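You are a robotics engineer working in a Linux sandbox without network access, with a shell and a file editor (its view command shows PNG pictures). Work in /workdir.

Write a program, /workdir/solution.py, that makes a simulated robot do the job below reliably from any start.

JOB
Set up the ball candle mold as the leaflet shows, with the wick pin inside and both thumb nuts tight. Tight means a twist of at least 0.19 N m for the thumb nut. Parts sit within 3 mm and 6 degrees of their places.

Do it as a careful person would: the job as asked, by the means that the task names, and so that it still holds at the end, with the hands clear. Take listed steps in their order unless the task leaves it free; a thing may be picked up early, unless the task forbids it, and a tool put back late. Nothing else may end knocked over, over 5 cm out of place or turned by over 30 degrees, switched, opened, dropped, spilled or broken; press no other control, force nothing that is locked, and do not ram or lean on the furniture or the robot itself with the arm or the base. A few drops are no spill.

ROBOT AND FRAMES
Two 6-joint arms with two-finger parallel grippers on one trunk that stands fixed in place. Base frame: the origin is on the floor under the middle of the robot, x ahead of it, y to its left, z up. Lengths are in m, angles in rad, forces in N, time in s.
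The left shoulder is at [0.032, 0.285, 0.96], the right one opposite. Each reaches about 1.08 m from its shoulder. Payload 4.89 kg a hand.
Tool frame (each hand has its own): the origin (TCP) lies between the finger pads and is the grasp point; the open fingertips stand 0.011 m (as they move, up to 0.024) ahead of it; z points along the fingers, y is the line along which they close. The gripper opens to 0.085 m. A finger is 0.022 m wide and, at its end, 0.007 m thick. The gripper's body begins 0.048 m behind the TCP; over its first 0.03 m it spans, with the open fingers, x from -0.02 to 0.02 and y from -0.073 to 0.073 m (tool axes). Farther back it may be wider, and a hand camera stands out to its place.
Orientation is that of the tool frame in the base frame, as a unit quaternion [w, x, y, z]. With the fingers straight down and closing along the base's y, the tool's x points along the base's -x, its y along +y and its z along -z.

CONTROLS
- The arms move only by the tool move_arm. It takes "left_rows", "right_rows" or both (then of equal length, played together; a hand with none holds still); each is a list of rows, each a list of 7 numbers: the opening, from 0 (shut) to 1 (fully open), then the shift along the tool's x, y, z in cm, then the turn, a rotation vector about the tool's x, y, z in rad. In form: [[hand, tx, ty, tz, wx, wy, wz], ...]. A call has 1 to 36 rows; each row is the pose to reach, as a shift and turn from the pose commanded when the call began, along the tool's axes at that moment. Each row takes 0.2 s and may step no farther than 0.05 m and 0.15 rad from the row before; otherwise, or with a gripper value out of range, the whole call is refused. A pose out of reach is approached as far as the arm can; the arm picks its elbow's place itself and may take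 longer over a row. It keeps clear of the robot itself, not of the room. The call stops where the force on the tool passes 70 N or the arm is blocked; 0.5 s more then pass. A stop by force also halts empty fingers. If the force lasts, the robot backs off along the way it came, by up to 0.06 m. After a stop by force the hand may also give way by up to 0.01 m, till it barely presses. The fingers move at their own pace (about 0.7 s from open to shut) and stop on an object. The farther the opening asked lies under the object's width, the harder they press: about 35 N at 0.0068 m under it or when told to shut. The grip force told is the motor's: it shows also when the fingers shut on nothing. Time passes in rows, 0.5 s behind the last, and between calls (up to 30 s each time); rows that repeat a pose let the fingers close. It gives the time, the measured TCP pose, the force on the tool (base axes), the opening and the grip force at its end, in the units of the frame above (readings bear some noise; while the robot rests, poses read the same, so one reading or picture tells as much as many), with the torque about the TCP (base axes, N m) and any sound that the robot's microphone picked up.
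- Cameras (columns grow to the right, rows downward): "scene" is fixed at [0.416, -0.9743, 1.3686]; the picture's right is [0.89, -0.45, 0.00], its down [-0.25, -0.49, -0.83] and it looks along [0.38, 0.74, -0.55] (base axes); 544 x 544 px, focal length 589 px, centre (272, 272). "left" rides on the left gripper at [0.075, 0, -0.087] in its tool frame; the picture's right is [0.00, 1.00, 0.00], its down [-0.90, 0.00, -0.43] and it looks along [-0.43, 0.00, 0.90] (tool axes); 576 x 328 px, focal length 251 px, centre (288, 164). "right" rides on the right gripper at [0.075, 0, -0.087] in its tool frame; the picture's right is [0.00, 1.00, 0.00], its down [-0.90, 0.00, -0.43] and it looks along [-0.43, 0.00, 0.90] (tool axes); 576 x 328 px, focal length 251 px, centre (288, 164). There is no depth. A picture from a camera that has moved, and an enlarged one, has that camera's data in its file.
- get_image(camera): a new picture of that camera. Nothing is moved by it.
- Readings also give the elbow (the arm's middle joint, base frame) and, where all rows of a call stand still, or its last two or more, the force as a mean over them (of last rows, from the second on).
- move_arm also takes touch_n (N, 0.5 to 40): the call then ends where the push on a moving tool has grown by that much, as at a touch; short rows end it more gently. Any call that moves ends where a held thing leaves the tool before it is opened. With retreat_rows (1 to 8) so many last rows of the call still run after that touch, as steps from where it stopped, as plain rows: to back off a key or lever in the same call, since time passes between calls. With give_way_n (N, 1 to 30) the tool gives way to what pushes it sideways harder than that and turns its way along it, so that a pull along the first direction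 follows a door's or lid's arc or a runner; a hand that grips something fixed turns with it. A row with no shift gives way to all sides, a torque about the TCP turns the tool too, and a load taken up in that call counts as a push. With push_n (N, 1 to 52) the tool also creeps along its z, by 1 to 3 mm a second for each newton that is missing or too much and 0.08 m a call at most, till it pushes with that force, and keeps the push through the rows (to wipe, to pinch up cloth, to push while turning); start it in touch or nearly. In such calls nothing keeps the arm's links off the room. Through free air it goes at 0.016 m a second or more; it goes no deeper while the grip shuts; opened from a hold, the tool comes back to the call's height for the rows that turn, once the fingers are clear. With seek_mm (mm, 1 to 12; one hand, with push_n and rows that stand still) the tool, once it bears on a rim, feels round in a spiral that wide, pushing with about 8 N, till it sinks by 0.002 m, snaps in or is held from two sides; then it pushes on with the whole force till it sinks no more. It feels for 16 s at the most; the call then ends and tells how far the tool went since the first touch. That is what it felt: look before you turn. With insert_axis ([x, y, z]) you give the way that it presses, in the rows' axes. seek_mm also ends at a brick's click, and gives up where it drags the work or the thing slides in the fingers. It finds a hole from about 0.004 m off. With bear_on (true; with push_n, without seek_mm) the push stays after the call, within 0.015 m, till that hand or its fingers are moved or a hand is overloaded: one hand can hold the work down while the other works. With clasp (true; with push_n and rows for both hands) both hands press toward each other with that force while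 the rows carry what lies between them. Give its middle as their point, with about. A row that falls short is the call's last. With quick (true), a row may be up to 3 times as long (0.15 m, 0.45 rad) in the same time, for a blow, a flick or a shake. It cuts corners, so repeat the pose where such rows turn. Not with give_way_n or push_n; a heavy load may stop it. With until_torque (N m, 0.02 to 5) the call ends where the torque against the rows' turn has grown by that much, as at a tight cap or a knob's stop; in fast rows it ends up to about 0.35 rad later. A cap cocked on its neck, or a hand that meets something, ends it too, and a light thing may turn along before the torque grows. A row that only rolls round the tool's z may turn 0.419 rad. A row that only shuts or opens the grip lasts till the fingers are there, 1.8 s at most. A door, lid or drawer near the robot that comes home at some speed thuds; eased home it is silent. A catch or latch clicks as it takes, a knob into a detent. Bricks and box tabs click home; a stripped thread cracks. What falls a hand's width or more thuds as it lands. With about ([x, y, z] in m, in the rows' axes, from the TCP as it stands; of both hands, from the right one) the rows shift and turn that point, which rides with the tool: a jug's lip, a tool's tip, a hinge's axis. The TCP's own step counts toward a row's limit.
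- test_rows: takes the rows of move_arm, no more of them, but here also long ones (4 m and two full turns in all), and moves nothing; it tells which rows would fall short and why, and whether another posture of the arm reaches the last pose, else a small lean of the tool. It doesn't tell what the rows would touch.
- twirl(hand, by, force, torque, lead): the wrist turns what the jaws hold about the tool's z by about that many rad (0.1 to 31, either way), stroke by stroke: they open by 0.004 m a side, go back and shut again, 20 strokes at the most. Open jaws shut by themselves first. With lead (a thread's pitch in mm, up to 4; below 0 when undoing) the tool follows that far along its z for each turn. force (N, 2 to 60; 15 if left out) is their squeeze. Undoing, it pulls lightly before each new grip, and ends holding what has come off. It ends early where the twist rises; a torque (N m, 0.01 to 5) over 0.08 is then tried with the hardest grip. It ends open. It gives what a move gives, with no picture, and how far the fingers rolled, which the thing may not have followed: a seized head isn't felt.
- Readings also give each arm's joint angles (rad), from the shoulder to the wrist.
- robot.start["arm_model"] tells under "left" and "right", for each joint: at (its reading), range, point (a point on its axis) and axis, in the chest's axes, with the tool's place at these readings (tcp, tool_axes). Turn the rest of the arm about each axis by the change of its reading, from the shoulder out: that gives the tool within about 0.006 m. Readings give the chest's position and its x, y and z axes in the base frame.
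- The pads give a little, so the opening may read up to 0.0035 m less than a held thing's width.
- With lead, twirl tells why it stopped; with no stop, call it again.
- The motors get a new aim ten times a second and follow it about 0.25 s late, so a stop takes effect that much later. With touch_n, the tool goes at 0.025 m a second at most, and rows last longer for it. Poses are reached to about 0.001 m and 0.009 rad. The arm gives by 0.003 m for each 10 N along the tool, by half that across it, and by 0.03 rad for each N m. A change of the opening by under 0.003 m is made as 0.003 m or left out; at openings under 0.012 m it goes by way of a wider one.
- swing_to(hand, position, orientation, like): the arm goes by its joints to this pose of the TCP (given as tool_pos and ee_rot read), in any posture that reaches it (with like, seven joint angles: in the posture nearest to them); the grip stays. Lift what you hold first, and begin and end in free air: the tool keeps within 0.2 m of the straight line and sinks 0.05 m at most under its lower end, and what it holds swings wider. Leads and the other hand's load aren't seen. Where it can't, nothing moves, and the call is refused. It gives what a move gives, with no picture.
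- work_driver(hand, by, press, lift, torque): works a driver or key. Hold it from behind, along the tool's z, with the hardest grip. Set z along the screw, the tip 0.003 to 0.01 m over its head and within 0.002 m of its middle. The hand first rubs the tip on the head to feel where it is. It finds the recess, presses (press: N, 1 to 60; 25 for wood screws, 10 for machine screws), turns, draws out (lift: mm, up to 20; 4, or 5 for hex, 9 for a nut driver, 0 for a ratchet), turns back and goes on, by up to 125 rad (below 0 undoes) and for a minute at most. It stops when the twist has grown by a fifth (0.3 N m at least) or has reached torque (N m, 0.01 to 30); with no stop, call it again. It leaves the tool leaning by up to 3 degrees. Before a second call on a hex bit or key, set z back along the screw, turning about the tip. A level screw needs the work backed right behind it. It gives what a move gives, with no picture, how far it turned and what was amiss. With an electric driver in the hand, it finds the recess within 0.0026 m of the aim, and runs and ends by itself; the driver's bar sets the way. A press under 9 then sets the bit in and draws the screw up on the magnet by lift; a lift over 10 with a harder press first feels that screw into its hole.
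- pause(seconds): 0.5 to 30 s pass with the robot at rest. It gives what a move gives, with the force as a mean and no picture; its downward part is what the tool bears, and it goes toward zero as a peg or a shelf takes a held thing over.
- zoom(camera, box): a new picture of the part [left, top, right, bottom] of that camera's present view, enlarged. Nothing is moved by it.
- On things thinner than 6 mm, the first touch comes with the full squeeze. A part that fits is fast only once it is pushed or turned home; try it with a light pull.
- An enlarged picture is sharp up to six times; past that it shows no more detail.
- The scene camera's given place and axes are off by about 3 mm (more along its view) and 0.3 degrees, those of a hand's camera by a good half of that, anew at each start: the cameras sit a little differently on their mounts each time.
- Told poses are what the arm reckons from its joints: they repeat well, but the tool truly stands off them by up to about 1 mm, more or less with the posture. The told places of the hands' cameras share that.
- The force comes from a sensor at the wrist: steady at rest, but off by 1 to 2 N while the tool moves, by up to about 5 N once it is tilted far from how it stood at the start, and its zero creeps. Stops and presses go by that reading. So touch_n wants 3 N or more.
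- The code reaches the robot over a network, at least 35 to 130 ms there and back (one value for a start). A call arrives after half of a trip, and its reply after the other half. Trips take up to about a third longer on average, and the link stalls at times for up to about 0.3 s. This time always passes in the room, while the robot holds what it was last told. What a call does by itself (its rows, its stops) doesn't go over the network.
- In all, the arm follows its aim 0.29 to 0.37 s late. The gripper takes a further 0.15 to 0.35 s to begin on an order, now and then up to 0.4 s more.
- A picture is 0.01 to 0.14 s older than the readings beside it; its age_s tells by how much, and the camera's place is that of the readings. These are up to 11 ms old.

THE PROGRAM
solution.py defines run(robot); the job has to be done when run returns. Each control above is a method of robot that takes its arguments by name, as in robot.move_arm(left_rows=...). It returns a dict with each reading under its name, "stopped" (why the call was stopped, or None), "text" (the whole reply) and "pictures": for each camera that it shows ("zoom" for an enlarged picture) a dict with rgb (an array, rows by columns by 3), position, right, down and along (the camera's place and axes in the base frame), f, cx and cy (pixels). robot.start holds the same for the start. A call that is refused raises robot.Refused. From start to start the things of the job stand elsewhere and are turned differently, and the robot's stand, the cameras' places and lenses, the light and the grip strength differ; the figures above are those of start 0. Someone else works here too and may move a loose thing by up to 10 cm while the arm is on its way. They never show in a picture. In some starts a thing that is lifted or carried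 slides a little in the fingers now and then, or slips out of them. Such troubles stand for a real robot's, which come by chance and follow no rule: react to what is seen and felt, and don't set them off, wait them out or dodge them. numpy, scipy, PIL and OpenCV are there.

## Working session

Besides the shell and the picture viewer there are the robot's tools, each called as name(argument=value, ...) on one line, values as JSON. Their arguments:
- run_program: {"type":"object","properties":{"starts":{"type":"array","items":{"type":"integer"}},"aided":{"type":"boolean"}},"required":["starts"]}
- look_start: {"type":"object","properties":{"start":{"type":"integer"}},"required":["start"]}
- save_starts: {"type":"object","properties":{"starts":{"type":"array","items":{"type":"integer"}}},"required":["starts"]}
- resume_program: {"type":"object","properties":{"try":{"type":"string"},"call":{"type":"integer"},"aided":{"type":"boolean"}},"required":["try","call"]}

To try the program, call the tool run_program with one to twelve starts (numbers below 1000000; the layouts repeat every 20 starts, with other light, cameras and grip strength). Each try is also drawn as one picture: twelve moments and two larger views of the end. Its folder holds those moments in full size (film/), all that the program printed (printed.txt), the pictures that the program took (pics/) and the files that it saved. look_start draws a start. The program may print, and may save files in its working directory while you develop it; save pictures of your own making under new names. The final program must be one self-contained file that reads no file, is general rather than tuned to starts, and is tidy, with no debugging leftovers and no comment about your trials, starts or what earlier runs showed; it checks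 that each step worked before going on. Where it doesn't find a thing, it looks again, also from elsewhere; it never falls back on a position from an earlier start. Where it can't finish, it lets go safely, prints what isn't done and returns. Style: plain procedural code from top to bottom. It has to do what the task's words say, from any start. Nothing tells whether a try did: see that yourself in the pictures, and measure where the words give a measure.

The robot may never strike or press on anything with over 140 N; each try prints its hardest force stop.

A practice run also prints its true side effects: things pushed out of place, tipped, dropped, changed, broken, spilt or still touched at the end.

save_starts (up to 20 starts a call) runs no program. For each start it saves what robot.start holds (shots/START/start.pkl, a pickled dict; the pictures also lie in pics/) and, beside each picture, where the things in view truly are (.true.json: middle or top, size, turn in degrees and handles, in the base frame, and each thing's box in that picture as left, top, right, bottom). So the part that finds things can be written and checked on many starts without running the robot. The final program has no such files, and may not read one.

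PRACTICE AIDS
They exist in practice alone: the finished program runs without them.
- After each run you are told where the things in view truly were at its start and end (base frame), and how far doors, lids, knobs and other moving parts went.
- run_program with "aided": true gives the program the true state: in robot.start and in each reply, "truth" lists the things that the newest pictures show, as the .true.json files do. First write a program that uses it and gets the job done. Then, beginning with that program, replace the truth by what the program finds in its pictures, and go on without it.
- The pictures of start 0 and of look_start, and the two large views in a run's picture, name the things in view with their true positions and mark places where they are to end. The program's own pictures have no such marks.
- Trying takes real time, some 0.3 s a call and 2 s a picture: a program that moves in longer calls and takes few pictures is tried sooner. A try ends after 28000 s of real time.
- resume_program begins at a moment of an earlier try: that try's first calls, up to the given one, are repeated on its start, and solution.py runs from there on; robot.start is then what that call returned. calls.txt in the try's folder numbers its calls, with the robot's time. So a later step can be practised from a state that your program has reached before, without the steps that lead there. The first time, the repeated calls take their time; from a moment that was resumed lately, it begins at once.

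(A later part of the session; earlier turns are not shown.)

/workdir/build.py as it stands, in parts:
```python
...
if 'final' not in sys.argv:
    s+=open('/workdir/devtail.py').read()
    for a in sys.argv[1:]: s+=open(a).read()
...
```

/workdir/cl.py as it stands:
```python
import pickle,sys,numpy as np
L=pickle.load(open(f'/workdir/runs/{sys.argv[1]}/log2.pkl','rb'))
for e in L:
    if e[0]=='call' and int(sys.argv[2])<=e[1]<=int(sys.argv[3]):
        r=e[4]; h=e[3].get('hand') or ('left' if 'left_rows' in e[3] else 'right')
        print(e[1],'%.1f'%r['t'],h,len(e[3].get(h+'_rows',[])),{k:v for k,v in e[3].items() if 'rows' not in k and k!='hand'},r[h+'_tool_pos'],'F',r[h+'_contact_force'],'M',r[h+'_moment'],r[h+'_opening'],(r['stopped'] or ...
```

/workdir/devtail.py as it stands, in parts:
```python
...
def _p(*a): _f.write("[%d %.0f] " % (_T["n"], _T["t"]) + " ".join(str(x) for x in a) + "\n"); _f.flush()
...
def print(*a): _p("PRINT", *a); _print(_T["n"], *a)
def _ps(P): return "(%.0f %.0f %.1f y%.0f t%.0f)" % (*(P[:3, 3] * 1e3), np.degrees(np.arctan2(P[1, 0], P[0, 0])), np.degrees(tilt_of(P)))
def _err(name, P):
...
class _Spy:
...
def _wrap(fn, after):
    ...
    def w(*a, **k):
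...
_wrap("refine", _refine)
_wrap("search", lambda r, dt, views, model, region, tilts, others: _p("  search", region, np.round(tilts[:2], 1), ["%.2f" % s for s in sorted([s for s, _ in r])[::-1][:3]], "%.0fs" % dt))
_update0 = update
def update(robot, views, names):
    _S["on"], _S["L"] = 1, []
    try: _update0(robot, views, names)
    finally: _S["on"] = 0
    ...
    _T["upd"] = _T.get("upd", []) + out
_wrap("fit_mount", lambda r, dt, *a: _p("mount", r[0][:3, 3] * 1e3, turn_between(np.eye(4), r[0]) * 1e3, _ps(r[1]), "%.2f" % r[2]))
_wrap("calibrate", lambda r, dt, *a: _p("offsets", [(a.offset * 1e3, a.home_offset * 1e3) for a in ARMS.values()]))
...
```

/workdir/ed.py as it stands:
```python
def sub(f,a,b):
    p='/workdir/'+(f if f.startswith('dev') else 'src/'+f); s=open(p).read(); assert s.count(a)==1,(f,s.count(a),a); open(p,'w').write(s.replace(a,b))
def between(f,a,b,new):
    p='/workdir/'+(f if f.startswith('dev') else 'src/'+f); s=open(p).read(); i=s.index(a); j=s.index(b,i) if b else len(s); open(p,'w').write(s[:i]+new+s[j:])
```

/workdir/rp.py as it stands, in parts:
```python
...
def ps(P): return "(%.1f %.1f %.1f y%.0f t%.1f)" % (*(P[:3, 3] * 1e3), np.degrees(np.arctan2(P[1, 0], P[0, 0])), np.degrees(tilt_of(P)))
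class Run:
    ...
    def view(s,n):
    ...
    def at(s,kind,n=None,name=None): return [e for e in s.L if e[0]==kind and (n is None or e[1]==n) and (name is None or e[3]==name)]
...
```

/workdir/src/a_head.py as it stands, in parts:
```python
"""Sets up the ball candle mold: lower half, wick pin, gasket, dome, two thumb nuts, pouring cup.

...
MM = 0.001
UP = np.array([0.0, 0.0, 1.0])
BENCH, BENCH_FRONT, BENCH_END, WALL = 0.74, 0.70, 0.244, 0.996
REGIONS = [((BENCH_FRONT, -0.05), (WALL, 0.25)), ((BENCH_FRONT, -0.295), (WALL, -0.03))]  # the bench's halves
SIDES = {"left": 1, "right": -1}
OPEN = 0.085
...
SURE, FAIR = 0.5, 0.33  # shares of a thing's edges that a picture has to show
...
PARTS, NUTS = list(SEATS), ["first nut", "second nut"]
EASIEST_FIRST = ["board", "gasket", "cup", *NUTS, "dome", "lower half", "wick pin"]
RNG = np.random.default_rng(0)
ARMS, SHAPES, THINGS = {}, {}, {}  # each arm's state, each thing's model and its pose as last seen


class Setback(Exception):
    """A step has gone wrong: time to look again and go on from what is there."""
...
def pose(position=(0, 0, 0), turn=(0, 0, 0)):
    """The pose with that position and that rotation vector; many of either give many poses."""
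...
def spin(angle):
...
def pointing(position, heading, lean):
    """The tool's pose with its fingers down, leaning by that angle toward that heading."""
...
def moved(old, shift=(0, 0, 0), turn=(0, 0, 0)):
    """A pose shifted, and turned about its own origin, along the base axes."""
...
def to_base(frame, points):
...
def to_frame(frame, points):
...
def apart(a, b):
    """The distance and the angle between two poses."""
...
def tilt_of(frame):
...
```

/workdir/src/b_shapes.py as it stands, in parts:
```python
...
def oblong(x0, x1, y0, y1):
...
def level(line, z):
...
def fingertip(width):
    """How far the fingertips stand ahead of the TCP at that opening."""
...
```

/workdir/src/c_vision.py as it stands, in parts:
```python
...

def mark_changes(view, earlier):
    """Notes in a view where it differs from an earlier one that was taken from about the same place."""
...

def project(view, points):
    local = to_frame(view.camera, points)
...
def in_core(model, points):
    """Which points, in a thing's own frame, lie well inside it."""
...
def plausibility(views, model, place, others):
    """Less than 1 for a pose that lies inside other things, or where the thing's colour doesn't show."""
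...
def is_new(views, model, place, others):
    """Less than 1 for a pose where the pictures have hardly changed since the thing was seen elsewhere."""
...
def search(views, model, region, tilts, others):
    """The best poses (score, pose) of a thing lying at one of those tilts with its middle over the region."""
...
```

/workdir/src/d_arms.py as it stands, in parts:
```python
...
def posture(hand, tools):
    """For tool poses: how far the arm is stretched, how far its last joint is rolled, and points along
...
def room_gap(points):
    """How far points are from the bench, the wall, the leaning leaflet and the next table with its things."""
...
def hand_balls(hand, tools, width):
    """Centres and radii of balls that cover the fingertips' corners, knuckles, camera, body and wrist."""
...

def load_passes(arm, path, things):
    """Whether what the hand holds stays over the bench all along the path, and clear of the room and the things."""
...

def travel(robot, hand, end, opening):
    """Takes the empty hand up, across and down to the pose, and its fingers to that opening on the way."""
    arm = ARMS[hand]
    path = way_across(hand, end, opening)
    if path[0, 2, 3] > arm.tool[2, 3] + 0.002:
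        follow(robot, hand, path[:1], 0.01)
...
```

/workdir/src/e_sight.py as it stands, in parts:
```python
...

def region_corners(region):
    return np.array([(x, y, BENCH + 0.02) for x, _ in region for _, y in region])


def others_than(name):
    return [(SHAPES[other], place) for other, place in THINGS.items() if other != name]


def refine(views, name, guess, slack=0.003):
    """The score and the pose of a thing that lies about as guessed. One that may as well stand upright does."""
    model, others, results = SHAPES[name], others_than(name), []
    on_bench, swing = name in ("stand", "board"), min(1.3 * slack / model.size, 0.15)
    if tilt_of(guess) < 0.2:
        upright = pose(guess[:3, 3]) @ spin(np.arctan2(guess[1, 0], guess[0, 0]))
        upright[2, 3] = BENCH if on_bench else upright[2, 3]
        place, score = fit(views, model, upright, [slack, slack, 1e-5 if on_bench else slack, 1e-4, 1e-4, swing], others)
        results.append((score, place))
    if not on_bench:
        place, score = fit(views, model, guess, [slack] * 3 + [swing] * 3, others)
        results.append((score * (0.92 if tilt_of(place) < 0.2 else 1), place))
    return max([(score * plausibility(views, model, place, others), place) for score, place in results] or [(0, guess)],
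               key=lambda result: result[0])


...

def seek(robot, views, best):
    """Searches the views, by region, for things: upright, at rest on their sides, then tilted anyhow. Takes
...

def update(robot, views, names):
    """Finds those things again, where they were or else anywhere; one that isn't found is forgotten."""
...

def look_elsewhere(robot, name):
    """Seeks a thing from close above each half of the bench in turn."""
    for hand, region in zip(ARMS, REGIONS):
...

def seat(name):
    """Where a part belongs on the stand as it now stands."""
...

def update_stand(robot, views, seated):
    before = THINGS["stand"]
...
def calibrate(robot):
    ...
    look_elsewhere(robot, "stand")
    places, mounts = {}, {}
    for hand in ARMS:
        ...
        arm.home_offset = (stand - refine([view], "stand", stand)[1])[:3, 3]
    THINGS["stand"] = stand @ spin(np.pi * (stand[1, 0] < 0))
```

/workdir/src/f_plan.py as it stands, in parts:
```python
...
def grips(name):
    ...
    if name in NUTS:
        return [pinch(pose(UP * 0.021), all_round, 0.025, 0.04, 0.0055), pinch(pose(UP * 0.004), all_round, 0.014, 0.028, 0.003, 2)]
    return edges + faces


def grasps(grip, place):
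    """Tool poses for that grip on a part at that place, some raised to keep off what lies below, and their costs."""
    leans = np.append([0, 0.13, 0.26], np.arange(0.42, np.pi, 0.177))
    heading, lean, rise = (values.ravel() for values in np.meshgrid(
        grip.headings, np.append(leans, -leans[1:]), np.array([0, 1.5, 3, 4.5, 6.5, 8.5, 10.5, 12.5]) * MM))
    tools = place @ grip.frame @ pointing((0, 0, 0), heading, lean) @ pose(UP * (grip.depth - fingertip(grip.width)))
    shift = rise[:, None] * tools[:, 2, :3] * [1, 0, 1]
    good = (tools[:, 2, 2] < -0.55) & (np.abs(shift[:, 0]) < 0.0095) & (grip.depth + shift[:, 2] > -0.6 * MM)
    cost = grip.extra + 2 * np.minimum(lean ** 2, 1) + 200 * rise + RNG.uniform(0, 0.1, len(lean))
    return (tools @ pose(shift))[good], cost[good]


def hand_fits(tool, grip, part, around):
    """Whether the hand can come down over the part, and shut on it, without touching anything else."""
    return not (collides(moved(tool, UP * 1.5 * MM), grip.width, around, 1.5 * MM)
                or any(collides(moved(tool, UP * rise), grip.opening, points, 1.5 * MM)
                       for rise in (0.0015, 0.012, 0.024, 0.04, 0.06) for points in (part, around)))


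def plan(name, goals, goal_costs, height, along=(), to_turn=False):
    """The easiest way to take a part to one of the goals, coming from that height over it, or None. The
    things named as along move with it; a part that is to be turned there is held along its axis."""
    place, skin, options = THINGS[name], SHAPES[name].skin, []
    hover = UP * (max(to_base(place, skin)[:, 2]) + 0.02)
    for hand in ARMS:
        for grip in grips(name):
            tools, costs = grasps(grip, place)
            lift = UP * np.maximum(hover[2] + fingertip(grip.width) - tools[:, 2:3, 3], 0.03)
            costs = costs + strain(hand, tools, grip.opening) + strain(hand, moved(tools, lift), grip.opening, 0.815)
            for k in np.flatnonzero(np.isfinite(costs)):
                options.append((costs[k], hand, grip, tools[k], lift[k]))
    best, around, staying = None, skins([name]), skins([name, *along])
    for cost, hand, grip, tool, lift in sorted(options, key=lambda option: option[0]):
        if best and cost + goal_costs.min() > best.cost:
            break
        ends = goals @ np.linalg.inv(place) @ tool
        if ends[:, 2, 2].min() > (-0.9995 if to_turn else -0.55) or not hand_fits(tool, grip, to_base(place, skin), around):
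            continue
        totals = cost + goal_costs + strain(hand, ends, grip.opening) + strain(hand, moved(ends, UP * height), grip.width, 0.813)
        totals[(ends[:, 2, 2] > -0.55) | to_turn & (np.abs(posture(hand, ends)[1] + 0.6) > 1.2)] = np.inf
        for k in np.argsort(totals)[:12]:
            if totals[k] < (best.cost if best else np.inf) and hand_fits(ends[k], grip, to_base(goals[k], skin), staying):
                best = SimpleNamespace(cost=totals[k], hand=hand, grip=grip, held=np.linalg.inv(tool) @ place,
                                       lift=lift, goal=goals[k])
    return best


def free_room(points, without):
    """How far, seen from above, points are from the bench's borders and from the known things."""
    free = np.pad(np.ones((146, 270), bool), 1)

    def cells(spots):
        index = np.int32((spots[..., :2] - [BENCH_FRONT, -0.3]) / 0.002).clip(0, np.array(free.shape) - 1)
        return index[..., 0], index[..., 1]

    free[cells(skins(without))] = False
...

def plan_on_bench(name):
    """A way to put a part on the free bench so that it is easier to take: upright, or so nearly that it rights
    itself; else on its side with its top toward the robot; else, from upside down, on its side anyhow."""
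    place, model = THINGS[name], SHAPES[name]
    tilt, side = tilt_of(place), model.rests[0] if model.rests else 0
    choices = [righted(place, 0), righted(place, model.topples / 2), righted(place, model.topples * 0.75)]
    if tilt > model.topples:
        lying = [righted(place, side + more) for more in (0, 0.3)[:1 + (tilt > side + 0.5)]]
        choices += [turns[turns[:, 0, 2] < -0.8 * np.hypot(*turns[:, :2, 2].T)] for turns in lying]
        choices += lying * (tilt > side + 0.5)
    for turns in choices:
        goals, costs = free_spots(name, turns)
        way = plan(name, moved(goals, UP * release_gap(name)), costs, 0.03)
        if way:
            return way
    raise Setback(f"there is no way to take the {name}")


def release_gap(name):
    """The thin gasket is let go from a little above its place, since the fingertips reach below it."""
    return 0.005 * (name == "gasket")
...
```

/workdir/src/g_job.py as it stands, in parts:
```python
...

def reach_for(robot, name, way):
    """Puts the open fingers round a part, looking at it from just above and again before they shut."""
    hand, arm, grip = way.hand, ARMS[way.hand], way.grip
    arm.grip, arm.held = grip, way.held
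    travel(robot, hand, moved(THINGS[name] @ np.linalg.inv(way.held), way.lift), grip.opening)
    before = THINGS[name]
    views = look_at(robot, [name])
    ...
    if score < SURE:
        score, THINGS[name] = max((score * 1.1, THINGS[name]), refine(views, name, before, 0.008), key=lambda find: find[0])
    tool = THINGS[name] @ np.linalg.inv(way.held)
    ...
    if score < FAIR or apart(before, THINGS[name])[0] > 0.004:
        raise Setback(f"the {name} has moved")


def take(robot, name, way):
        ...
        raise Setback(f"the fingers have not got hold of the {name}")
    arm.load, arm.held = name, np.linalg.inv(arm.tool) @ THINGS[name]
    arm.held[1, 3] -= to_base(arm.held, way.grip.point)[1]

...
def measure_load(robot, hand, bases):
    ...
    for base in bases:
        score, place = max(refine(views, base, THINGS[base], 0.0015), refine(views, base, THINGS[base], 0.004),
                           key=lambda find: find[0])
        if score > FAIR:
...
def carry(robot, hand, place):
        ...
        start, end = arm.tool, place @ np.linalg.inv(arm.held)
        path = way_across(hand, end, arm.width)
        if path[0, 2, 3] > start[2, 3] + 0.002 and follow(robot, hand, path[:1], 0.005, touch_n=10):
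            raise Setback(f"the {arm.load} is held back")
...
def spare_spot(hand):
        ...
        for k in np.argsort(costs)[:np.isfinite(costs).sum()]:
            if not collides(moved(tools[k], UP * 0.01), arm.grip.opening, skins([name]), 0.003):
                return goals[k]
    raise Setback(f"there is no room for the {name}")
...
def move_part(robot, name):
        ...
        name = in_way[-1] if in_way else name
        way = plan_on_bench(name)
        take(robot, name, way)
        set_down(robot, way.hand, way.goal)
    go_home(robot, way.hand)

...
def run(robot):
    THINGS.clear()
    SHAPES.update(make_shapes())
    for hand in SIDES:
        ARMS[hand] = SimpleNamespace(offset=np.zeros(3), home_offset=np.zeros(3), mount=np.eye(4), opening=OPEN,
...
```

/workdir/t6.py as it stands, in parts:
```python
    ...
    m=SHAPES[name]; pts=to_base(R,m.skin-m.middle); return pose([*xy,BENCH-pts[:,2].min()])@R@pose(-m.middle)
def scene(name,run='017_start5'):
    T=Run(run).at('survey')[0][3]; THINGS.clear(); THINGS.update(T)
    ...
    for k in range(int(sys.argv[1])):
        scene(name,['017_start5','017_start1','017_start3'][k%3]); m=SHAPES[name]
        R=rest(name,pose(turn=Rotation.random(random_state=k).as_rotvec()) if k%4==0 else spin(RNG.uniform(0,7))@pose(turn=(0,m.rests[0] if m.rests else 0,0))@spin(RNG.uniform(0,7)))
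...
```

```bash
cd /workdir && python - <<'EOF'
from ed import *
between('c_vision.py','def mark_changes(','def project(','''def with_changes(view, earlier, points):
    """The view, marked where it differs from an earlier one from about the same place, and round the points."""
    corners = np.array(level(oblong(BENCH_FRONT, WALL, -0.3, BENCH_END)[:4], BENCH + 0.01))
    warp = cv2.getPerspectiveTransform(*np.float32([project(earlier, corners), project(view, corners)]))
    before = cv2.warpPerspective(earlier.rgb, warp, view.size.tolist(), borderMode=cv2.BORDER_REPLICATE)
    before, now = (np.log(cv2.GaussianBlur(rgb, (0, 0), 0.9) + 25) for rgb in (before, view.rgb))
    before += np.median(now - before, (0, 1))
    change = np.linalg.norm(now - np.clip(now, cv2.erode(before, None), cv2.dilate(before, None)), axis=2)
    changed = cv2.dilate(np.clip(change / 0.12 - 0.5, 0, 1), None)
    for u, v in project(view, points).clip(-99, 9999):
        cv2.circle(changed, (round(u), round(v)), 3, 1, -1)
    return SimpleNamespace(**{**vars(view), "changed": changed})


''')
sub('a_head.py','''ARMS, SHAPES, THINGS = {}, {}, {}  # each arm's state, each thing's model and its pose as last seen
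''','''ARMS, SHAPES, THINGS = {}, {}, {}  # each arm's state, each thing's model and its pose as last seen
HOME_VIEWS = {}  # the newest views of each half of the bench
SIGHTINGS = {}  # for each thing, the views in which it was last surely seen and its pose there
''')
between('e_sight.py','def region_corners(','def others_than(','''def region_corners(region):
    return np.array([(x, y, BENCH + 0.02) for x, _ in region for _, y in region])


def look_from_home(robot):
    HOME_VIEWS.update({region: [look(robot, hand, region_corners(region)) for hand in ARMS] for region in REGIONS})


def home_views(name, region):
    """The newest views of a half of the bench, marked with what has changed since the thing was last seen."""
    if name not in SIGHTINGS:
        return HOME_VIEWS[region]
    earlier, place = SIGHTINGS[name]
    return [with_changes(*pair, to_base(place, SHAPES[name].skin)) for pair in zip(HOME_VIEWS[region], earlier[region])]


def is_sure(name):
    """Whether a thing shows plainly in the newest views."""
    return name in SIGHTINGS and SIGHTINGS[name][0][REGIONS[0]] is HOME_VIEWS[REGIONS[0]]


''')
between('e_sight.py','def seek(','def seat(','''def tilts_to_try(name):
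    """The tilts at which a thing is sought, round by round: upright, at rest on its side, then anyhow."""
    model = SHAPES[name]
    if name not in PARTS:
        return [[0], [], [], []]
    tilts = np.arange(0.3, np.pi, 0.3) if model.is_round else np.arange(0.2, np.pi, 0.2)
    return [[0], model.rests, tilts[:11 if model.is_round else 4], tilts[11 if model.is_round else 4:]]


def best_of(finds):
    return max(finds, key=lambda find: find[0], default=(0, None))


def seek(robot, best):
    """Searches the views from home for things. Takes and updates, for each, the best (score, pose) so far."""
    for stage in range(4):
        for name in best:
            model, tilts, others = SHAPES[name], tilts_to_try(name)[stage], others_than(name)
            if best[name][0] >= (SURE if stage < 3 else FAIR) or len(tilts) == 0:
                continue
            views = {region: home_views(name, region) for region in REGIONS}
            found = [find for region in REGIONS for find in search(views[region], model, region, tilts, others)]
            for score, place in sorted(found, key=lambda find: -find[0])[:3]:
                if best[name][0] < SURE and score > 0.2:
                    score, place = confirm(robot, name, place)
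                    score *= is_new(sum(views.values(), []), model, place, others)
                    best[name] = best_of([best[name], (score, place)])
            if best[name][0] >= SURE:
                THINGS[name] = best[name][1]


def update(robot, names):
    """Finds those things again, where they were or else anywhere; one that isn't found is forgotten. The stand
    may be half hidden by parts not yet found."""
    best = dict.fromkeys(names, (0, None))
    for name in [name for name in names if name in THINGS]:
        score, place = refine(sum(HOME_VIEWS.values(), []), name, THINGS[name])
        if score < SURE:
            score, place = confirm(robot, name, THINGS[name])
        best[name] = (score * (1.2 if apart(THINGS[name], place)[0] < 0.003 else 1), place)
    for name, (score, place) in best.items():
        THINGS[name] = place
        if score < SURE:
            del THINGS[name]
    seek(robot, best)
    for name, (score, place) in best.items():
        if score > (0.7 if name == "stand" else 1) * FAIR:
            THINGS[name] = place
        if score >= SURE:
            SIGHTINGS[name] = dict(HOME_VIEWS), place


def look_closer(robot, name):
    """Seeks a thing in views from several sides above it: where it seems to be, then over each half of the bench."""
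    model, regions = SHAPES[name], list(REGIONS)
    if name in THINGS:
        middle = to_base(THINGS.pop(name), model.middle)[:2]
        regions.insert(0, (middle - 0.03, middle + 0.03))
    for region in regions:
        x, y = np.clip(np.mean(region, 0), (0.77, -0.2), (0.86, 0.18))
        hand, half = ("left", REGIONS[0]) if y > -0.04 else ("right", REGIONS[1])
        corners = region_corners(np.add(region, [[-model.size / 2], [model.size / 2]]))
        views, best = list(home_views(name, half)), (0, None)
        for heading in (-1.1, 0, 1.1):
            travel(robot, hand, pointing((x - 0.03 * abs(heading), y - 0.03 * heading, 0.97), heading, 0.1), OPEN)
            views.append(look(robot, hand, corners))
        go_home(robot, hand)
        for tilts in tilts_to_try(name):
            if best[0] < SURE and len(tilts):
                best = best_of([best, *search(views, model, region, tilts, others_than(name))])
        if best[0] > 0.8 * FAIR:
            THINGS[name] = best_of([best, refine(views[2:], name, best[1])])[1]
            return
    raise Setback(f"the {name} is nowhere to be seen")


''')
sub('e_sight.py','''    return max([(score * plausibility(views, model, place, others), place) for score, place in results] or [(0, guess)],
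               key=lambda result: result[0])
''','''    return best_of([(score * plausibility(views, model, place, others), place) for score, place in results])
''')
sub('e_sight.py','''    if tilt_of(guess) < 0.2:
        upright''','''    if tilt_of(guess) < 0.2 or on_bench:
        upright''')
between('e_sight.py','def update_stand(','    places, mounts','''def update_stand(robot, seated):
    before = THINGS.get("stand", spin(np.pi / 2))
    update(robot, ["stand"])
    try:
        if "stand" not in THINGS:
            look_closer(robot, "stand")
    finally:
        THINGS["stand"] = nearest_alike("stand", before, THINGS.get("stand", before))
    move_with_stand(seated)


def survey(robot, seated, tight):
    """Looks over the bench from home. Takes the parts that were last seen seated, and gives those that are."""
    look_from_home(robot)
    update_stand(robot, seated)
    update(robot, [name for name in EASIEST_FIRST if name not in seated])
    update_stand(robot, seated)
    fast = [name for name in seated if name in tight or is_covered(name, seated)]
    update(robot, [name for name in seated if name not in fast])
    return [name for name in PARTS if name in fast or is_seated(name, 0.006 if name == "wick pin" else 0.0035)]


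def calibrate(robot):
    """Finds the stand, and from views all round it how each camera sits and how the hands' frames differ."""
    look_from_home(robot)
    update_stand(robot, [])
''')
sub('e_sight.py','''    THINGS["stand"] = stand @ spin(np.pi * (stand[1, 0] < 0))''','''    THINGS["stand"] = stand''')
sub('g_job.py','''    look_elsewhere(robot, name)
    model''','''    if not is_sure(name) or tilt_of(THINGS[name]) > 0.15:
        look_closer(robot, name)
    model''')
sub('g_job.py','''        score, THINGS[name] = max((score * 1.1, THINGS[name]), refine(views, name, before, 0.008), key=lambda find: find[0])''','''        score, THINGS[name] = best_of([(score * 1.1, THINGS[name]), refine(views, name, before, 0.008)])''')
sub('g_job.py','''        score, place = max(refine(views, base, THINGS[base], 0.0015), refine(views, base, THINGS[base], 0.004),
                           key=lambda find: find[0])''','''        score, place = best_of([refine(views, base, THINGS[base], slack) for slack in (0.0015, 0.004)])''')
sub('g_job.py','''    THINGS.clear()
''','''    THINGS.clear()
    SIGHTINGS.clear()
''')
sub('devtail.py','def update(robot, views, names):','def update(robot, names):')
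sub('devtail.py','_update0(robot, views, names)','_update0(robot, names)')
sub('devtail.py','''_p("  search", region, np''','''_p("  search", np.round(region, 2).ravel().tolist(), len(views), np''')
sub('devtail.py','''_wrap("fit_mount"''','''_wrap("look_closer", lambda r, dt, robot, name: _p("CLOSER", name, _ps(THINGS[name]), _err(name, THINGS[name]), "%.0fs" % dt))
_wrap("fit_mount"''')
EOF
cat > t10.py <<'EOF'
from rp import *
def state(R,n):
    """things and arms as they were at call n"""
    v=R.V[max(k for k in R.V if k<=n)]; THINGS.clear(); THINGS.update(v[6])
    for s in R.at('survey'):
        if v[1]<=s[1]<=n: THINGS.clear(); THINGS.update(s[3])
    for h in SIDES: ARMS[h].load=None
    note([e for e in R.L if e[0]=='call' and e[1]<=n][-1][4])
def why(hand,end,width):
    arm=ARMS[hand]; points=skins([arm.load]); things=cKDTree(points)
    for rise in (0,0.04,0.08,0.12,0.16):
        height=min(arm.tool[2,3],end[2,3])+rise; path=glide(hand,*[moved(t,UP*max(0,height-t[2,3])) for t in (arm.tool,end)],np.zeros(3))
        st,roll,_=posture(hand,path); c,r=hand_balls(hand,path,width); g=(room_gap(c)-r)
        print(rise,len(path),'stretch %.3f@%d roll %.2f gap %.3f ball%d'%(st.max(),st.argmax(),abs(roll).max(),g.min(),g.min(0).argmin()),''.join('.' if np.isfinite(s) else 'X' for s in strain(hand,path,width,0.816)),''.join('C' if collides(t,width,points,0.007) else '.' for t in path), arm.load and load_passes(arm,path,things))
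if __name__=='__main__':
    R=Run('018_start24'); state(R,276); w=plan_to_seat('gasket'); print(w.hand); why(w.hand,moved(THINGS['gasket']@np.linalg.inv(w.held),w.lift),w.grip.opening)
    R=Run('018_start21'); state(R,334); w=plan_on_bench('first nut'); arm=ARMS[w.hand]; arm.tool=THINGS['first nut']@np.linalg.inv(w.held); arm.load='first nut'; arm.held=w.held; print(w.hand,ps(arm.tool),ps(w.goal@np.linalg.inv(w.held))); why(w.hand,moved(w.goal,UP*0.02)@np.linalg.inv(w.held),w.grip.width)
    R=Run('018_start32'); state(R,606); arm=ARMS['right']; arm.load='cup'; arm.held=np.linalg.inv(arm.tool)@THINGS['cup']; arm.grip=grips('cup')[0]; g=spare_spot('right'); print(ps(arm.tool),ps(g@np.linalg.inv(arm.held))); why('right',moved(g,UP*0.02)@np.linalg.inv(arm.held),arm.width)
EOF
python t10.py
```

```text
left
0 32 stretch 0.748@31 roll 0.80 gap 0.040 ball6 ........................XXXXXXX. ................................ None
0.04 30 stretch 0.747@29 roll 0.80 gap 0.080 ball6 .......................XXXXXXX .............................. None
0.08 29 stretch 0.747@28 roll 0.80 gap 0.116 ball4 ......................XXXXXXX ............................. None
0.12 27 stretch 0.750@26 roll 0.80 gap 0.119 ball4 .....................XXXXXX ........................... None
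0.16 27 stretch 0.755@26 roll 0.80 gap 0.123 ball4 ......................XXXXX ........................... None
left (753.8 -126.7 774.3 y32 t126.2) (769.6 109.3 769.3 y6 t142.5)
0 26 stretch 0.773@25 roll 2.95 gap 0.012 ball1 .......XXX................ C....CCCCCCCCCCCCCCCC..... False
0.04 26 stretch 0.776@25 roll 2.95 gap 0.029 ball12 ....XXXXXXX............... .......CCCCCCCCCCCC....... False
0.08 26 stretch 0.782@25 roll 2.95 gap 0.054 ball12 XXXXXXXXXXX............... .......................... True
0.12 26 stretch 0.790@25 roll 2.95 gap 0.056 ball9 XXXXXXXXXXX............... .......................... True
0.16 26 stretch 0.800@25 roll 2.95 gap 0.056 ball9 XXXXXXXXXX................ .......................... True
(810.8 -21.3 907.2 y-164 t156.5) (763.6 109.0 789.5 y-107 t152.4)
0 15 stretch 0.690@14 roll 0.84 gap 0.046 ball2 ............... ..CCC..CCCCCCCC False
0.04 15 stretch 0.693@14 roll 0.84 gap 0.086 ball2 ............... ...C........... False
0.08 15 stretch 0.699@14 roll 0.84 gap 0.126 ball2 ............... ............... False
0.12 15 stretch 0.707@14 roll 0.84 gap 0.160 ball0 ............... ............... True
0.16 15 stretch 0.716@14 roll 0.84 gap 0.160 ball0 ............... ............... True
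```

```bash
cd /workdir && python cl.py 018_start24 166 171 30 | cut -c1-150;  python cl.py 018_start24 205 210 30 | cut -c1-150; python rp.py 018_start24 169o 170o 208o 209o && cp pics/a.png pics/b.png; python rp.py 018_start32 629o 630o; python -c "
from PIL import Image
a=Image.open('pics/b.png');b=Image.open('pics/a.png');c=Image.new('RGB',(a.width,a.height+b.height));c.paste(a,(0,0));c.paste(b,(0,a.height));c.save('pics/a.png')"; grep -h "TOOK gasket" -B4 runs/018*/out.txt | grep -E "PLAN gasket [lr]|TOOK" | cut -c1-120 | head; grep -h "PLAN gasket [lr]" runs/018*/out.txt | cut -c1-130
```

```text
166 245.6 right 1 {} [0.8279, -0.1066, 0.8017] F [-0.2, 0.2, 0.4] M [-0.03, -0.04, 0.04] 0.0248 
167 247.4 right 5 {'touch_n': 5} [0.8281, -0.1061, 0.7822] F [0.2, 0.1, 0.2] M [0.0, 0.03, 0.04] 0.0248 
168 249.1 right 6 {'touch_n': 4} [0.8275, -0.106, 0.7788] F [0.2, -0.1, 1.4] M [0.02, 0.04, 0.04] 0.0248 stopped in row 6 (right hand):
171 251.0 right 1 {} [0.8277, -0.1063, 0.7797] F [-0.4, -0.8, 2.5] M [0.08, 0.05, 0.04] 0.0 
205 297.1 right 1 {} [0.8213, -0.1055, 0.7994] F [1.1, -0.9, 0.6] M [0.12, 0.16, 0.09] 0.0244 
206 298.8 right 5 {'touch_n': 5} [0.8213, -0.1066, 0.78] F [0.4, -0.5, 0.6] M [0.06, 0.07, 0.06] 0.0244 
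207 300.5 right 6 {'touch_n': 4} [0.8222, -0.1057, 0.777] F [0.3, -0.7, 1.0] M [0.11, 0.06, 0.06] 0.0244 stopped in row 5 (right hand):
210 302.4 right 1 {} [0.8222, -0.1058, 0.7773] F [0.5, -1.1, 1.7] M [0.08, 0.09, 0.06] 0.0 
[176 244] PLAN gasket right 0.76 [54.   0.   1.5] tool (907 -232 776.7 y-179 t165) end (802 20 815.5 y-77 t165) 0s
[186 261] TOOK gasket 0.02
[199 273] PLAN gasket right 0.45 [54.   0.   1.5] tool (907 -231 775.4 y-179 t165) end (824 -75 814.0 y103 t165) 0s
[211 291] TOOK gasket 0.02
[146 216] PLAN gasket right 1.37 [54.   0.   1.5] tool (925 -233 777.1 y180 t165) end (839 31 815.5 y-92 t165) 0s
[156 234] TOOK gasket 0.02
[170 247] PLAN gasket right 1.37 [54.   0.   1.5] tool (926 -233 777.1 y-179 t165) end (839 31 815.5 y-92 t165) 0s
[185 271] TOOK gasket 0.02
[127 188] PLAN gasket right 1.47 [54.   0.   1.5] tool (904 -243 776.0 y180 t173) end (880 -82 814.5 y110 t173) 0s
[143 211] TOOK gasket 0.0199
[176 244] PLAN gasket right 0.76 [54.   0.   1.5] tool (907 -232 776.7 y-179 t165) end (802 20 815.5 y-77 t165) 0s
[199 273] PLAN gasket right 0.45 [54.   0.   1.5] tool (907 -231 775.4 y-179 t165) end (824 -75 814.0 y103 t165) 0s
[146 216] PLAN gasket right 1.37 [54.   0.   1.5] tool (925 -233 777.1 y180 t165) end (839 31 815.5 y-92 t165) 0s
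[170 247] PLAN gasket right 1.37 [54.   0.   1.5] tool (926 -233 777.1 y-179 t165) end (839 31 815.5 y-92 t165) 0s
[127 188] PLAN gasket right 1.47 [54.   0.   1.5] tool (904 -243 776.0 y180 t173) end (880 -82 814.5 y110 t173) 0s
[160 229] PLAN gasket right 3.56 [-25.7  21.5   1.5] tool (827 -107 777.1 y-124 t174) end (740 63 768.3 y-49 t180) 0s
[180 259] PLAN gasket right 3.27 [-25.7  21.5   1.5] tool (822 -107 774.9 y-124 t167) end (736 98 766.6 y-64 t173) 0s
[195 281] PLAN gasket right 3.15 [-25.7  21.5   1.5] tool (822 -107 774.9 y-124 t167) end (751 83 766.6 y-64 t173) 0s
[276 383] PLAN gasket left 3.90 [-10.4  31.9   1.5] tool (820 -95 773.9 y-163 t130) end (880 -2 813.5 y128 t136) 1s
[282 383] PLAN gasket left 3.88 [-10.4  31.9   1.5] tool (820 -95 774.0 y-163 t130) end (880 -2 813.5 y128 t136) 0s
[288 383] PLAN gasket left 3.91 [-10.4  31.9   1.5] tool (820 -95 774.0 y-163 t130) end (880 -2 813.5 y128 t136) 1s
[294 383] PLAN gasket left 3.92 [-10.4  31.9   1.5] tool (820 -95 774.0 y-163 t130) end (880 -2 813.5 y128 t136) 1s
[300 383] PLAN gasket left 3.89 [-10.4  31.9   1.5] tool (820 -95 774.0 y-163 t130) end (880 -2 813.5 y128 t136) 0s
[306 383] PLAN gasket left 3.88 [-10.4  31.9   1.5] tool (820 -95 774.0 y-163 t130) end (880 -2 813.5 y128 t136) 0s
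[172 254] PLAN gasket right 0.74 [54.   0.   1.5] tool (904 -243 776.1 y-180 t173) end (835 -88 814.5 y84 t173) 0s
[195 286] PLAN gasket right 0.75 [54.   0.   1.5] tool (904 -243 776.6 y-179 t173) end (835 -88 814.5 y84 t173) 0s
[202 307] PLAN gasket right 0.41 [-54.    0.    1.5] tool (780 -219 775.8 y-180 t173) end (843 -69 814.5 y-84 t173) 0s
[225 335] PLAN gasket right 0.49 [-54.    0.    1.5] tool (780 -220 776.0 y-179 t173) end (843 -69 814.5 y-84 t173) 0s
[122 170] PLAN gasket right 0.66 [54.   0.   1.5] tool (884 -224 775.8 y-178 t173) end (844 -68 814.5 y92 t173) 0s
[194 300] PLAN gasket right 0.67 [-54.    0.    1.5] tool (785 -82 794.9 y150 t134) end (844 -76 815.0 y-89 t165) 0s
[203 277] PLAN gasket right 1.08 [54.   0.   1.5] tool (891 -232 777.9 y-179 t173) end (856 -82 816.0 y97 t173) 0s
[226 305] PLAN gasket right 1.10 [54.   0.   1.5] tool (891 -232 778.2 y-179 t173) end (856 -81 816.0 y97 t173) 0s
[235 346] PLAN gasket right 1.10 [54.   0.   1.5] tool (928 -251 774.5 y-177 t165) end (846 9 814.0 y-107 t165) 0s
[259 377] PLAN gasket right 1.40 [54.   0.   1.5] tool (928 -251 776.4 y-177 t165) end (846 9 815.5 y-107 t165) 0s
[117 164] PLAN gasket right 0.28 [-54.    0.    1.5] tool (763 -222 776.2 y173 t173) end (815 -77 814.5 y-89 t173) 0s
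[146 193] PLAN gasket right 1.32 [54.   0.   1.5] tool (876 -160 812.3 y-154 t158) end (816 -81 817.9 y91 t165) 0s
[281 439] PLAN gasket left 5.62 [54.   0.   1.5] tool (813 32 814.0 y91 t180) end (838 141 769.6 y151 t180) 0s
[366 591] PLAN gasket left 0.11 [-54.    0.    1.5] tool (837 140 762.9 y151 t180) end (814 33 814.6 y91 t180) 0s
```

View /workdir/pics/a.png

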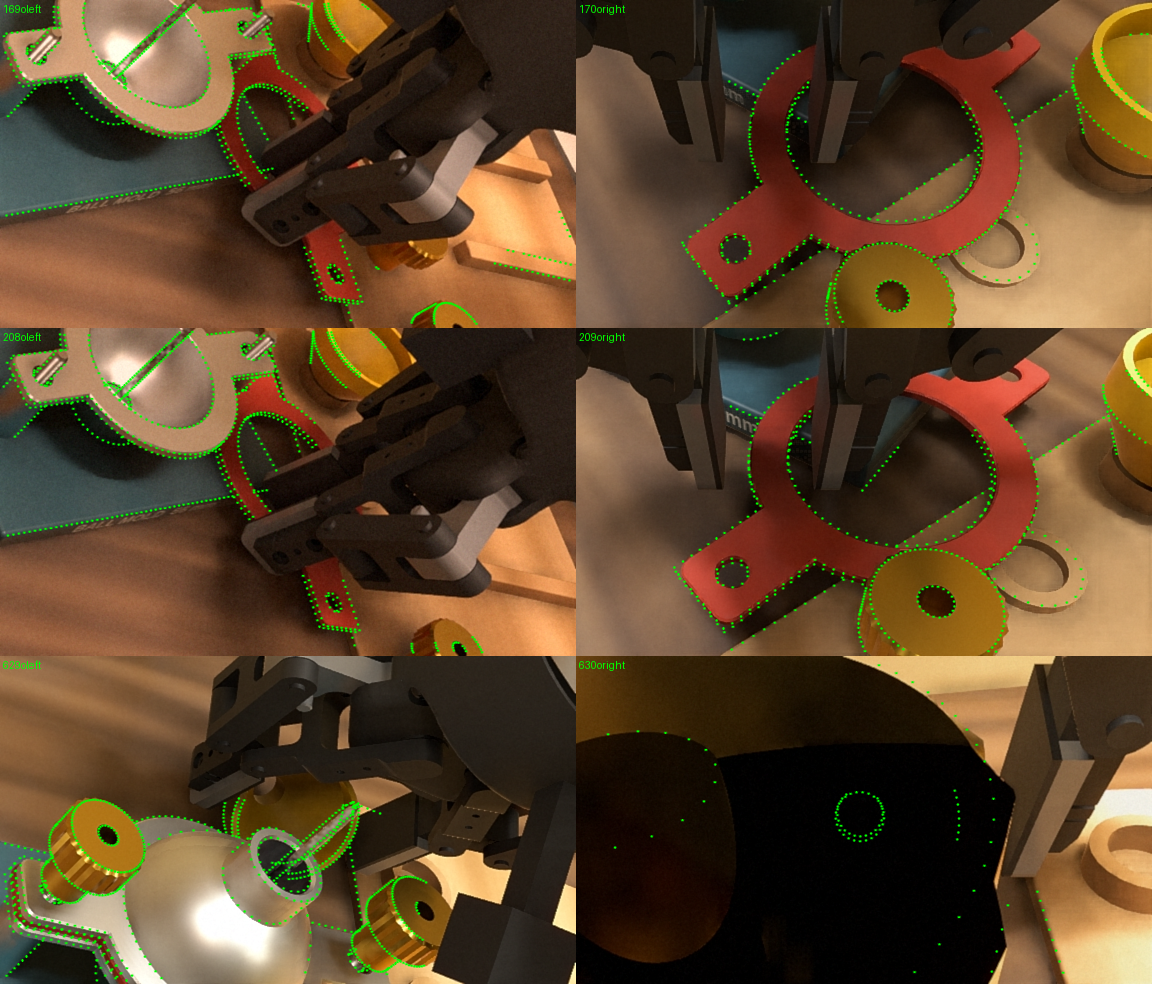

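```bash
cd /workdir && python - <<'EOF'
from ed import *
between('d_arms.py','def load_passes(','def travel(','''def load_passes(load, path, things):
    """Whether the load (points in the tool's frame) stays over the bench all along the path, and clear of the room
    and the things."""
    spots = load @ np.swapaxes(path[:, :3, :3], 1, 2) + path[:, None, :3, 3]
    gaps = np.minimum(room_gap(spots).min(1), spots[..., 0].mean(1) - BENCH_FRONT - 0.012)
    return spots[..., 2].min() > BENCH + 0.008 and gaps.min() > min(0.008, gaps[0] - MM, gaps[-1] - MM) \\
        and all(np.isinf(things.query(points, distance_upper_bound=0.009)[0]).all() for points in spots)


def way_across(hand, start, end, width, name=None, held=None):
    """The shortest clear path from straight above one tool pose to straight above another, for an empty hand or
    one that holds the named part like that; None where there is none."""
    points = skins([name])
    things = cKDTree(points)
    bulges = np.array([(0, 0, 0), (-0.03, 0, 0), (-0.06, 0, 0), (0, 0.04, 0), (0, -0.04, 0), (-0.04, 0.08, 0),
                       (0, 0, 0.03), (-0.04, 0, 0.06)])
    ways = [(rise, bulge) for rise in np.arange(0, 0.24, 0.008) for bulge in bulges]
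    for rise, bulge in sorted(ways, key=lambda way: way[0] + np.linalg.norm(way[1])):
        height = min(start[2, 3], end[2, 3]) + rise
        path = glide(hand, *[moved(tool, UP * max(0, height - tool[2, 3])) for tool in (start, end)], bulge)
        if np.isfinite(strain(hand, path[1:], width, 0.816)).all() \\
                and (not name or load_passes(to_base(held, SHAPES[name].skin), path, things)) \\
                and not any(collides(tool, width, points, 0.007) for tool in path):
            return path
    return None


''')
sub('d_arms.py','''    path = way_across(hand, end, opening)
''','''    path = way_across(hand, arm.tool, end, opening)
    if path is None:
        raise Setback("there is no clear way for the hand")
''')
sub('g_job.py','''        path = way_across(hand, end, arm.width)
''','''        path = way_across(hand, start, end, arm.width, arm.load, arm.held)
        if path is None:
            raise Setback(f"there is no clear way for the {arm.load}")
''')
sub('g_job.py','''            if not collides(moved(tools[k], UP * 0.01), arm.grip.opening, skins([name]), 0.003):
''','''            if not collides(moved(tools[k], UP * 0.01), arm.grip.opening, skins([name]), 0.003) \\
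                    and way_across(hand, arm.tool, moved(tools[k], UP * 0.02), arm.width, name, arm.held) is not None:
''')
sub('a_head.py','''its pose there
''','''its pose there
MISSES = []  # tool poses at which a grip has failed
''')
sub('f_plan.py','''        return [pinch(pose(UP * 0.021), all_round, 0.025, 0.04, 0.0055), pinch(pose(UP * 0.004), all_round, 0.014, 0.028, 0.003, 2)]
    return edges + faces
''','''        return [pinch(pose(UP * 0.021), all_round, 0.025, 0.04, 0.0055),
                pinch(pose(UP * 0.004), all_round, 0.014, 0.028, 0.003, 2),
                pinch(pose(UP * 0.013, (np.pi / 2, 0, 0)), across, 0.026, 0.04, 0.003, 2)]
    return edges + faces


def narrowed(grip):
    """The same grip with the fingers barely open, for a tight place."""
    return pinch(grip.frame, grip.headings, grip.width, max(grip.width + 0.007, 0.013), grip.depth, grip.extra + 1.5)
''')
sub('f_plan.py','''    cost = grip.extra + 2 * np.minimum(lean ** 2, 1) + 200 * rise + RNG.uniform(0, 0.1, len(lean))
    return (tools @ pose(shift))[good], cost[good]
''','''    cost = grip.extra + 2 * np.minimum(lean ** 2, 1) + 200 * rise + RNG.uniform(0, 0.1, len(lean))
    return (tools @ pose(shift))[good], (cost + missed(tools))[good]


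def missed(tools):
    """What counts against tool poses for being like those that have failed."""
    scale = np.array([1, 1, 1, 60])
    return sum(2.5 * np.exp(-((tools - miss) ** 2 * scale ** 2).sum((-1, -2))) for miss in MISSES)
''')
between('f_plan.py','def plan(name','def free_room(','''def plan(name, goals, goal_costs, height, along=(), to_turn=False):
    """The easiest way to take a part to one of the goals, coming from that height over it, or None. With things
    named as along it is slid together with them; a part that is to be turned there is held along its axis."""
    place, skin, options = THINGS[name], SHAPES[name].skin, []
    top = to_base(place, skin)[:, 2].max()
    for hand in ARMS:
        for grip in grips(name) + [narrowed(grip) for grip in grips(name)]:
            tools, costs = grasps(grip, place)
            lifts = UP * np.maximum(top + 0.02 + fingertip(grip.width) - tools[:, 2:3, 3], 0.03)
            costs = costs + strain(hand, tools, grip.opening) + strain(hand, moved(tools, lifts), grip.opening, 0.815)
            options += [(costs[k], hand, grip, tools[k], lifts[k]) for k in np.flatnonzero(np.isfinite(costs))]
    around, staying, ways = skins([name]), skins([name, *along]), []
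    around = around[np.linalg.norm(around - place[:3, 3], axis=1) < 0.25]
    for cost, hand, grip, tool, lift in sorted(options, key=lambda option: option[0]):
        if len(ways) > 5 and cost + goal_costs.min() > min(way.cost for way in ways) + 0.5:
            break
        held = np.linalg.inv(tool) @ place
        ends = goals @ np.linalg.inv(held)
        usable = (ends[:, 2, 2] < -0.9995) & (np.abs(posture(hand, ends)[1] + 0.6) < 1.2) if to_turn else ends[:, 2, 2] < -0.55
        if not usable.any() or not hand_fits(tool, grip, to_base(place, skin), around):
            continue
        totals = np.where(usable, cost + goal_costs, np.inf) + strain(hand, ends, grip.opening) \\
            + strain(hand, moved(ends, UP * height), grip.width, 0.813)
        for k in np.argsort(totals)[:min(12, np.isfinite(totals).sum())]:
            if hand_fits(ends[k], grip, to_base(goals[k], skin), staying):
                ways.append(SimpleNamespace(cost=totals[k], hand=hand, grip=grip, tool=tool, held=held, lift=lift,
                                            goal=goals[k], end=moved(ends[k], UP * height)))
                break
    for way in sorted(ways, key=lambda way: way.cost)[:25]:
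        if way_across(way.hand, home(way.hand), moved(way.tool, way.lift), way.grip.opening) is not None and (
                along or not height or way_across(way.hand, way.tool, way.end, way.grip.width, name, way.held) is not None):
            return way
    return None


''')
between('f_plan.py','def plan_on_bench(','def release_gap(','''def plan_on_bench(name):
    """A way to put a part on the free bench so that it is easier to take: upright, or so nearly that it rights
    itself; else on its side with its top toward the robot; else, from upside down, on its side anyhow; else,
    from a tight place, as it lies. None where there is no way."""
    place, model = THINGS[name], SHAPES[name]
    tilt, side = tilt_of(place), model.rests[0] if model.rests else 0
    choices = [righted(place, 0), righted(place, model.topples / 2), righted(place, model.topples * 0.75)]
    if tilt > model.topples:
        lying = [righted(place, side + more) for more in (0, 0.3)[:1 + (tilt > side + 0.5)]]
        choices += [turns[turns[:, 0, 2] < -0.8 * np.hypot(*turns[:, :2, 2].T)] for turns in lying]
        choices += lying * (tilt > side + 0.5) + [righted(place, tilt)]
    for turns in choices:
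        goals, costs = free_spots(name, turns)
        way = plan(name, moved(goals, UP * release_gap(name)), costs, 0.02)
        if way:
            return way
    return None


''')
sub('g_job.py','''        way = plan_on_bench(name)
''','''        way = plan_on_bench(name)
        if not way:
            raise Setback(f"there is no way to take the {name}")
''')
sub('g_job.py','''    reach_for(robot, name, way)
    set_fingers(robot, way.hand, max''','''    reach_for(robot, name, way)
    MISSES.append(way.tool)
    set_fingers(robot, way.hand, max''')
sub('g_job.py','''    arm.load, arm.held = name, np.linalg.inv(arm.tool) @ THINGS[name]
''','''    MISSES.pop()
    arm.load, arm.held = name, np.linalg.inv(arm.tool) @ THINGS[name]
''')
sub('g_job.py','''    travel(robot, hand, moved(THINGS[name] @ np.linalg.inv(way.held), way.lift), grip.opening)
''','''    MISSES.append(way.tool)
    travel(robot, hand, moved(way.tool, way.lift), grip.opening)
''')
sub('g_job.py','''        raise Setback(f"the {name} has moved")
''','''        raise Setback(f"the {name} has moved")
    MISSES.pop()
''')
sub('g_job.py','''    SIGHTINGS.clear()
''','''    SIGHTINGS.clear()
    MISSES.clear()
''')
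EOF
cat > t11.py <<'EOF'
from t6 import *
def random_lie(name,k):
    m=SHAPES[name]; st=THINGS['stand'][:2,3]
    while True:
        tilt=RNG.choice([0,*m.rests,*m.rests[:1]*2]) if name!='wick pin' else 1.52
        R=spin(RNG.uniform(0,7))@pose(turn=(0,tilt,0))@spin(RNG.uniform(0,7))
        if not m.is_round and 0<tilt<3: R=rest(name,R)
        xy=RNG.uniform([0.73,-0.27 if name not in('dome','lower half') else -0.12],[0.96,0.06 if name not in('dome','lower half') else 0.2])
        for lev in RNG.permutation([0,0.005,0.0125,0.014]):
            P=moved(lay(name,R,xy),UP*(lev+0.0003)); pts=to_base(P,m.skin); O=others_than(name)
            if any(in_core(o,to_frame(at,pts)).any() for o,at in O) or room_gap(pts+UP*0.01).min()<0.001: continue
            low=pts[pts[:,2]<pts[:,2].min()+0.0012]-UP*0.0025
            touch=(low[:,2]<BENCH)|np.any([in_core(o,to_frame(at,low)) for o,at in O],0)
            if touch.mean()>0.7: return P
if __name__=='__main__':
  import pickle; fails=[]
  for name in sys.argv[2:]:
    name=name.replace('_',' '); n=int(sys.argv[1]); res=[]; t0=time.time()
    for k in range(n):
        scene(name,['017_start5','017_start1','017_start3'][k%3]); P=THINGS[name]=random_lie(name,k)
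        way=plan_to_seat(name) or plan_on_bench(name); res.append(bool(way))
        if not way: fails.append((name,dict(THINGS))); print('  ',name,ps(P),'rel stand',(to_frame(THINGS['stand'],to_base(P,SHAPES[name].middle))*1e3).round(),flush=True)
    print(name,sum(res),'/',n,'%.0fs'%(time.time()-t0),flush=True)
  pickle.dump(fails,open('fails_%s.pkl'%sys.argv[2],'wb'))
EOF
export OMP_NUM_THREADS=1 OPENBLAS_NUM_THREADS=1; (timeout 570 python t11.py 40 wick_pin cup gasket > o1.txt 2>&1 &); timeout 570 python t11.py 70 first_nut > o2.txt 2>&1; sleep 5; cat o1.txt o2.txt
```

```text
   wick pin (839.0 63.3 747.1 y26 t87.1) rel stand [ 28. -51.  10.]
   wick pin (933.1 -210.0 752.3 y-3 t87.1) rel stand [-131. -104.   15.]
wick pin 38 / 40 23s
cup 40 / 40 43s
   gasket (952.6 -257.1 740.3 y-58 t0.0) rel stand [-207. -143.    2.]
   gasket (814.2 -40.5 752.8 y110 t0.0) rel stand [ 4.  3. 14.]
   gasket (949.9 -81.6 740.3 y-56 t0.0) rel stand [ -57. -122.    2.]
   gasket (953.5 -262.5 740.3 y-88 t0.0) rel stand [-213. -144.    2.]
   gasket (951.1 -205.8 740.3 y91 t0.0) rel stand [-156. -139.    2.]
gasket 35 / 40 21s
   first nut (920.2 -105.7 746.6 y94 t68.8) rel stand [-85. -81.  11.]
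   first nut (809.6 29.7 765.2 y-19 t90.0) rel stand [47. 19. 25.]
   first nut (853.6 -48.4 780.3 y123 t180.0) rel stand [ -2. -36.  27.]
   first nut (914.9 -205.8 751.8 y-163 t68.8) rel stand [-186.  -59.   16.]
   first nut (780.9 -29.4 765.2 y-3 t90.0) rel stand [ 1. 37. 25.]
   first nut (954.2 -118.2 752.7 y57 t90.0) rel stand [-112. -107.   13.]
first nut 64 / 70 98s
```

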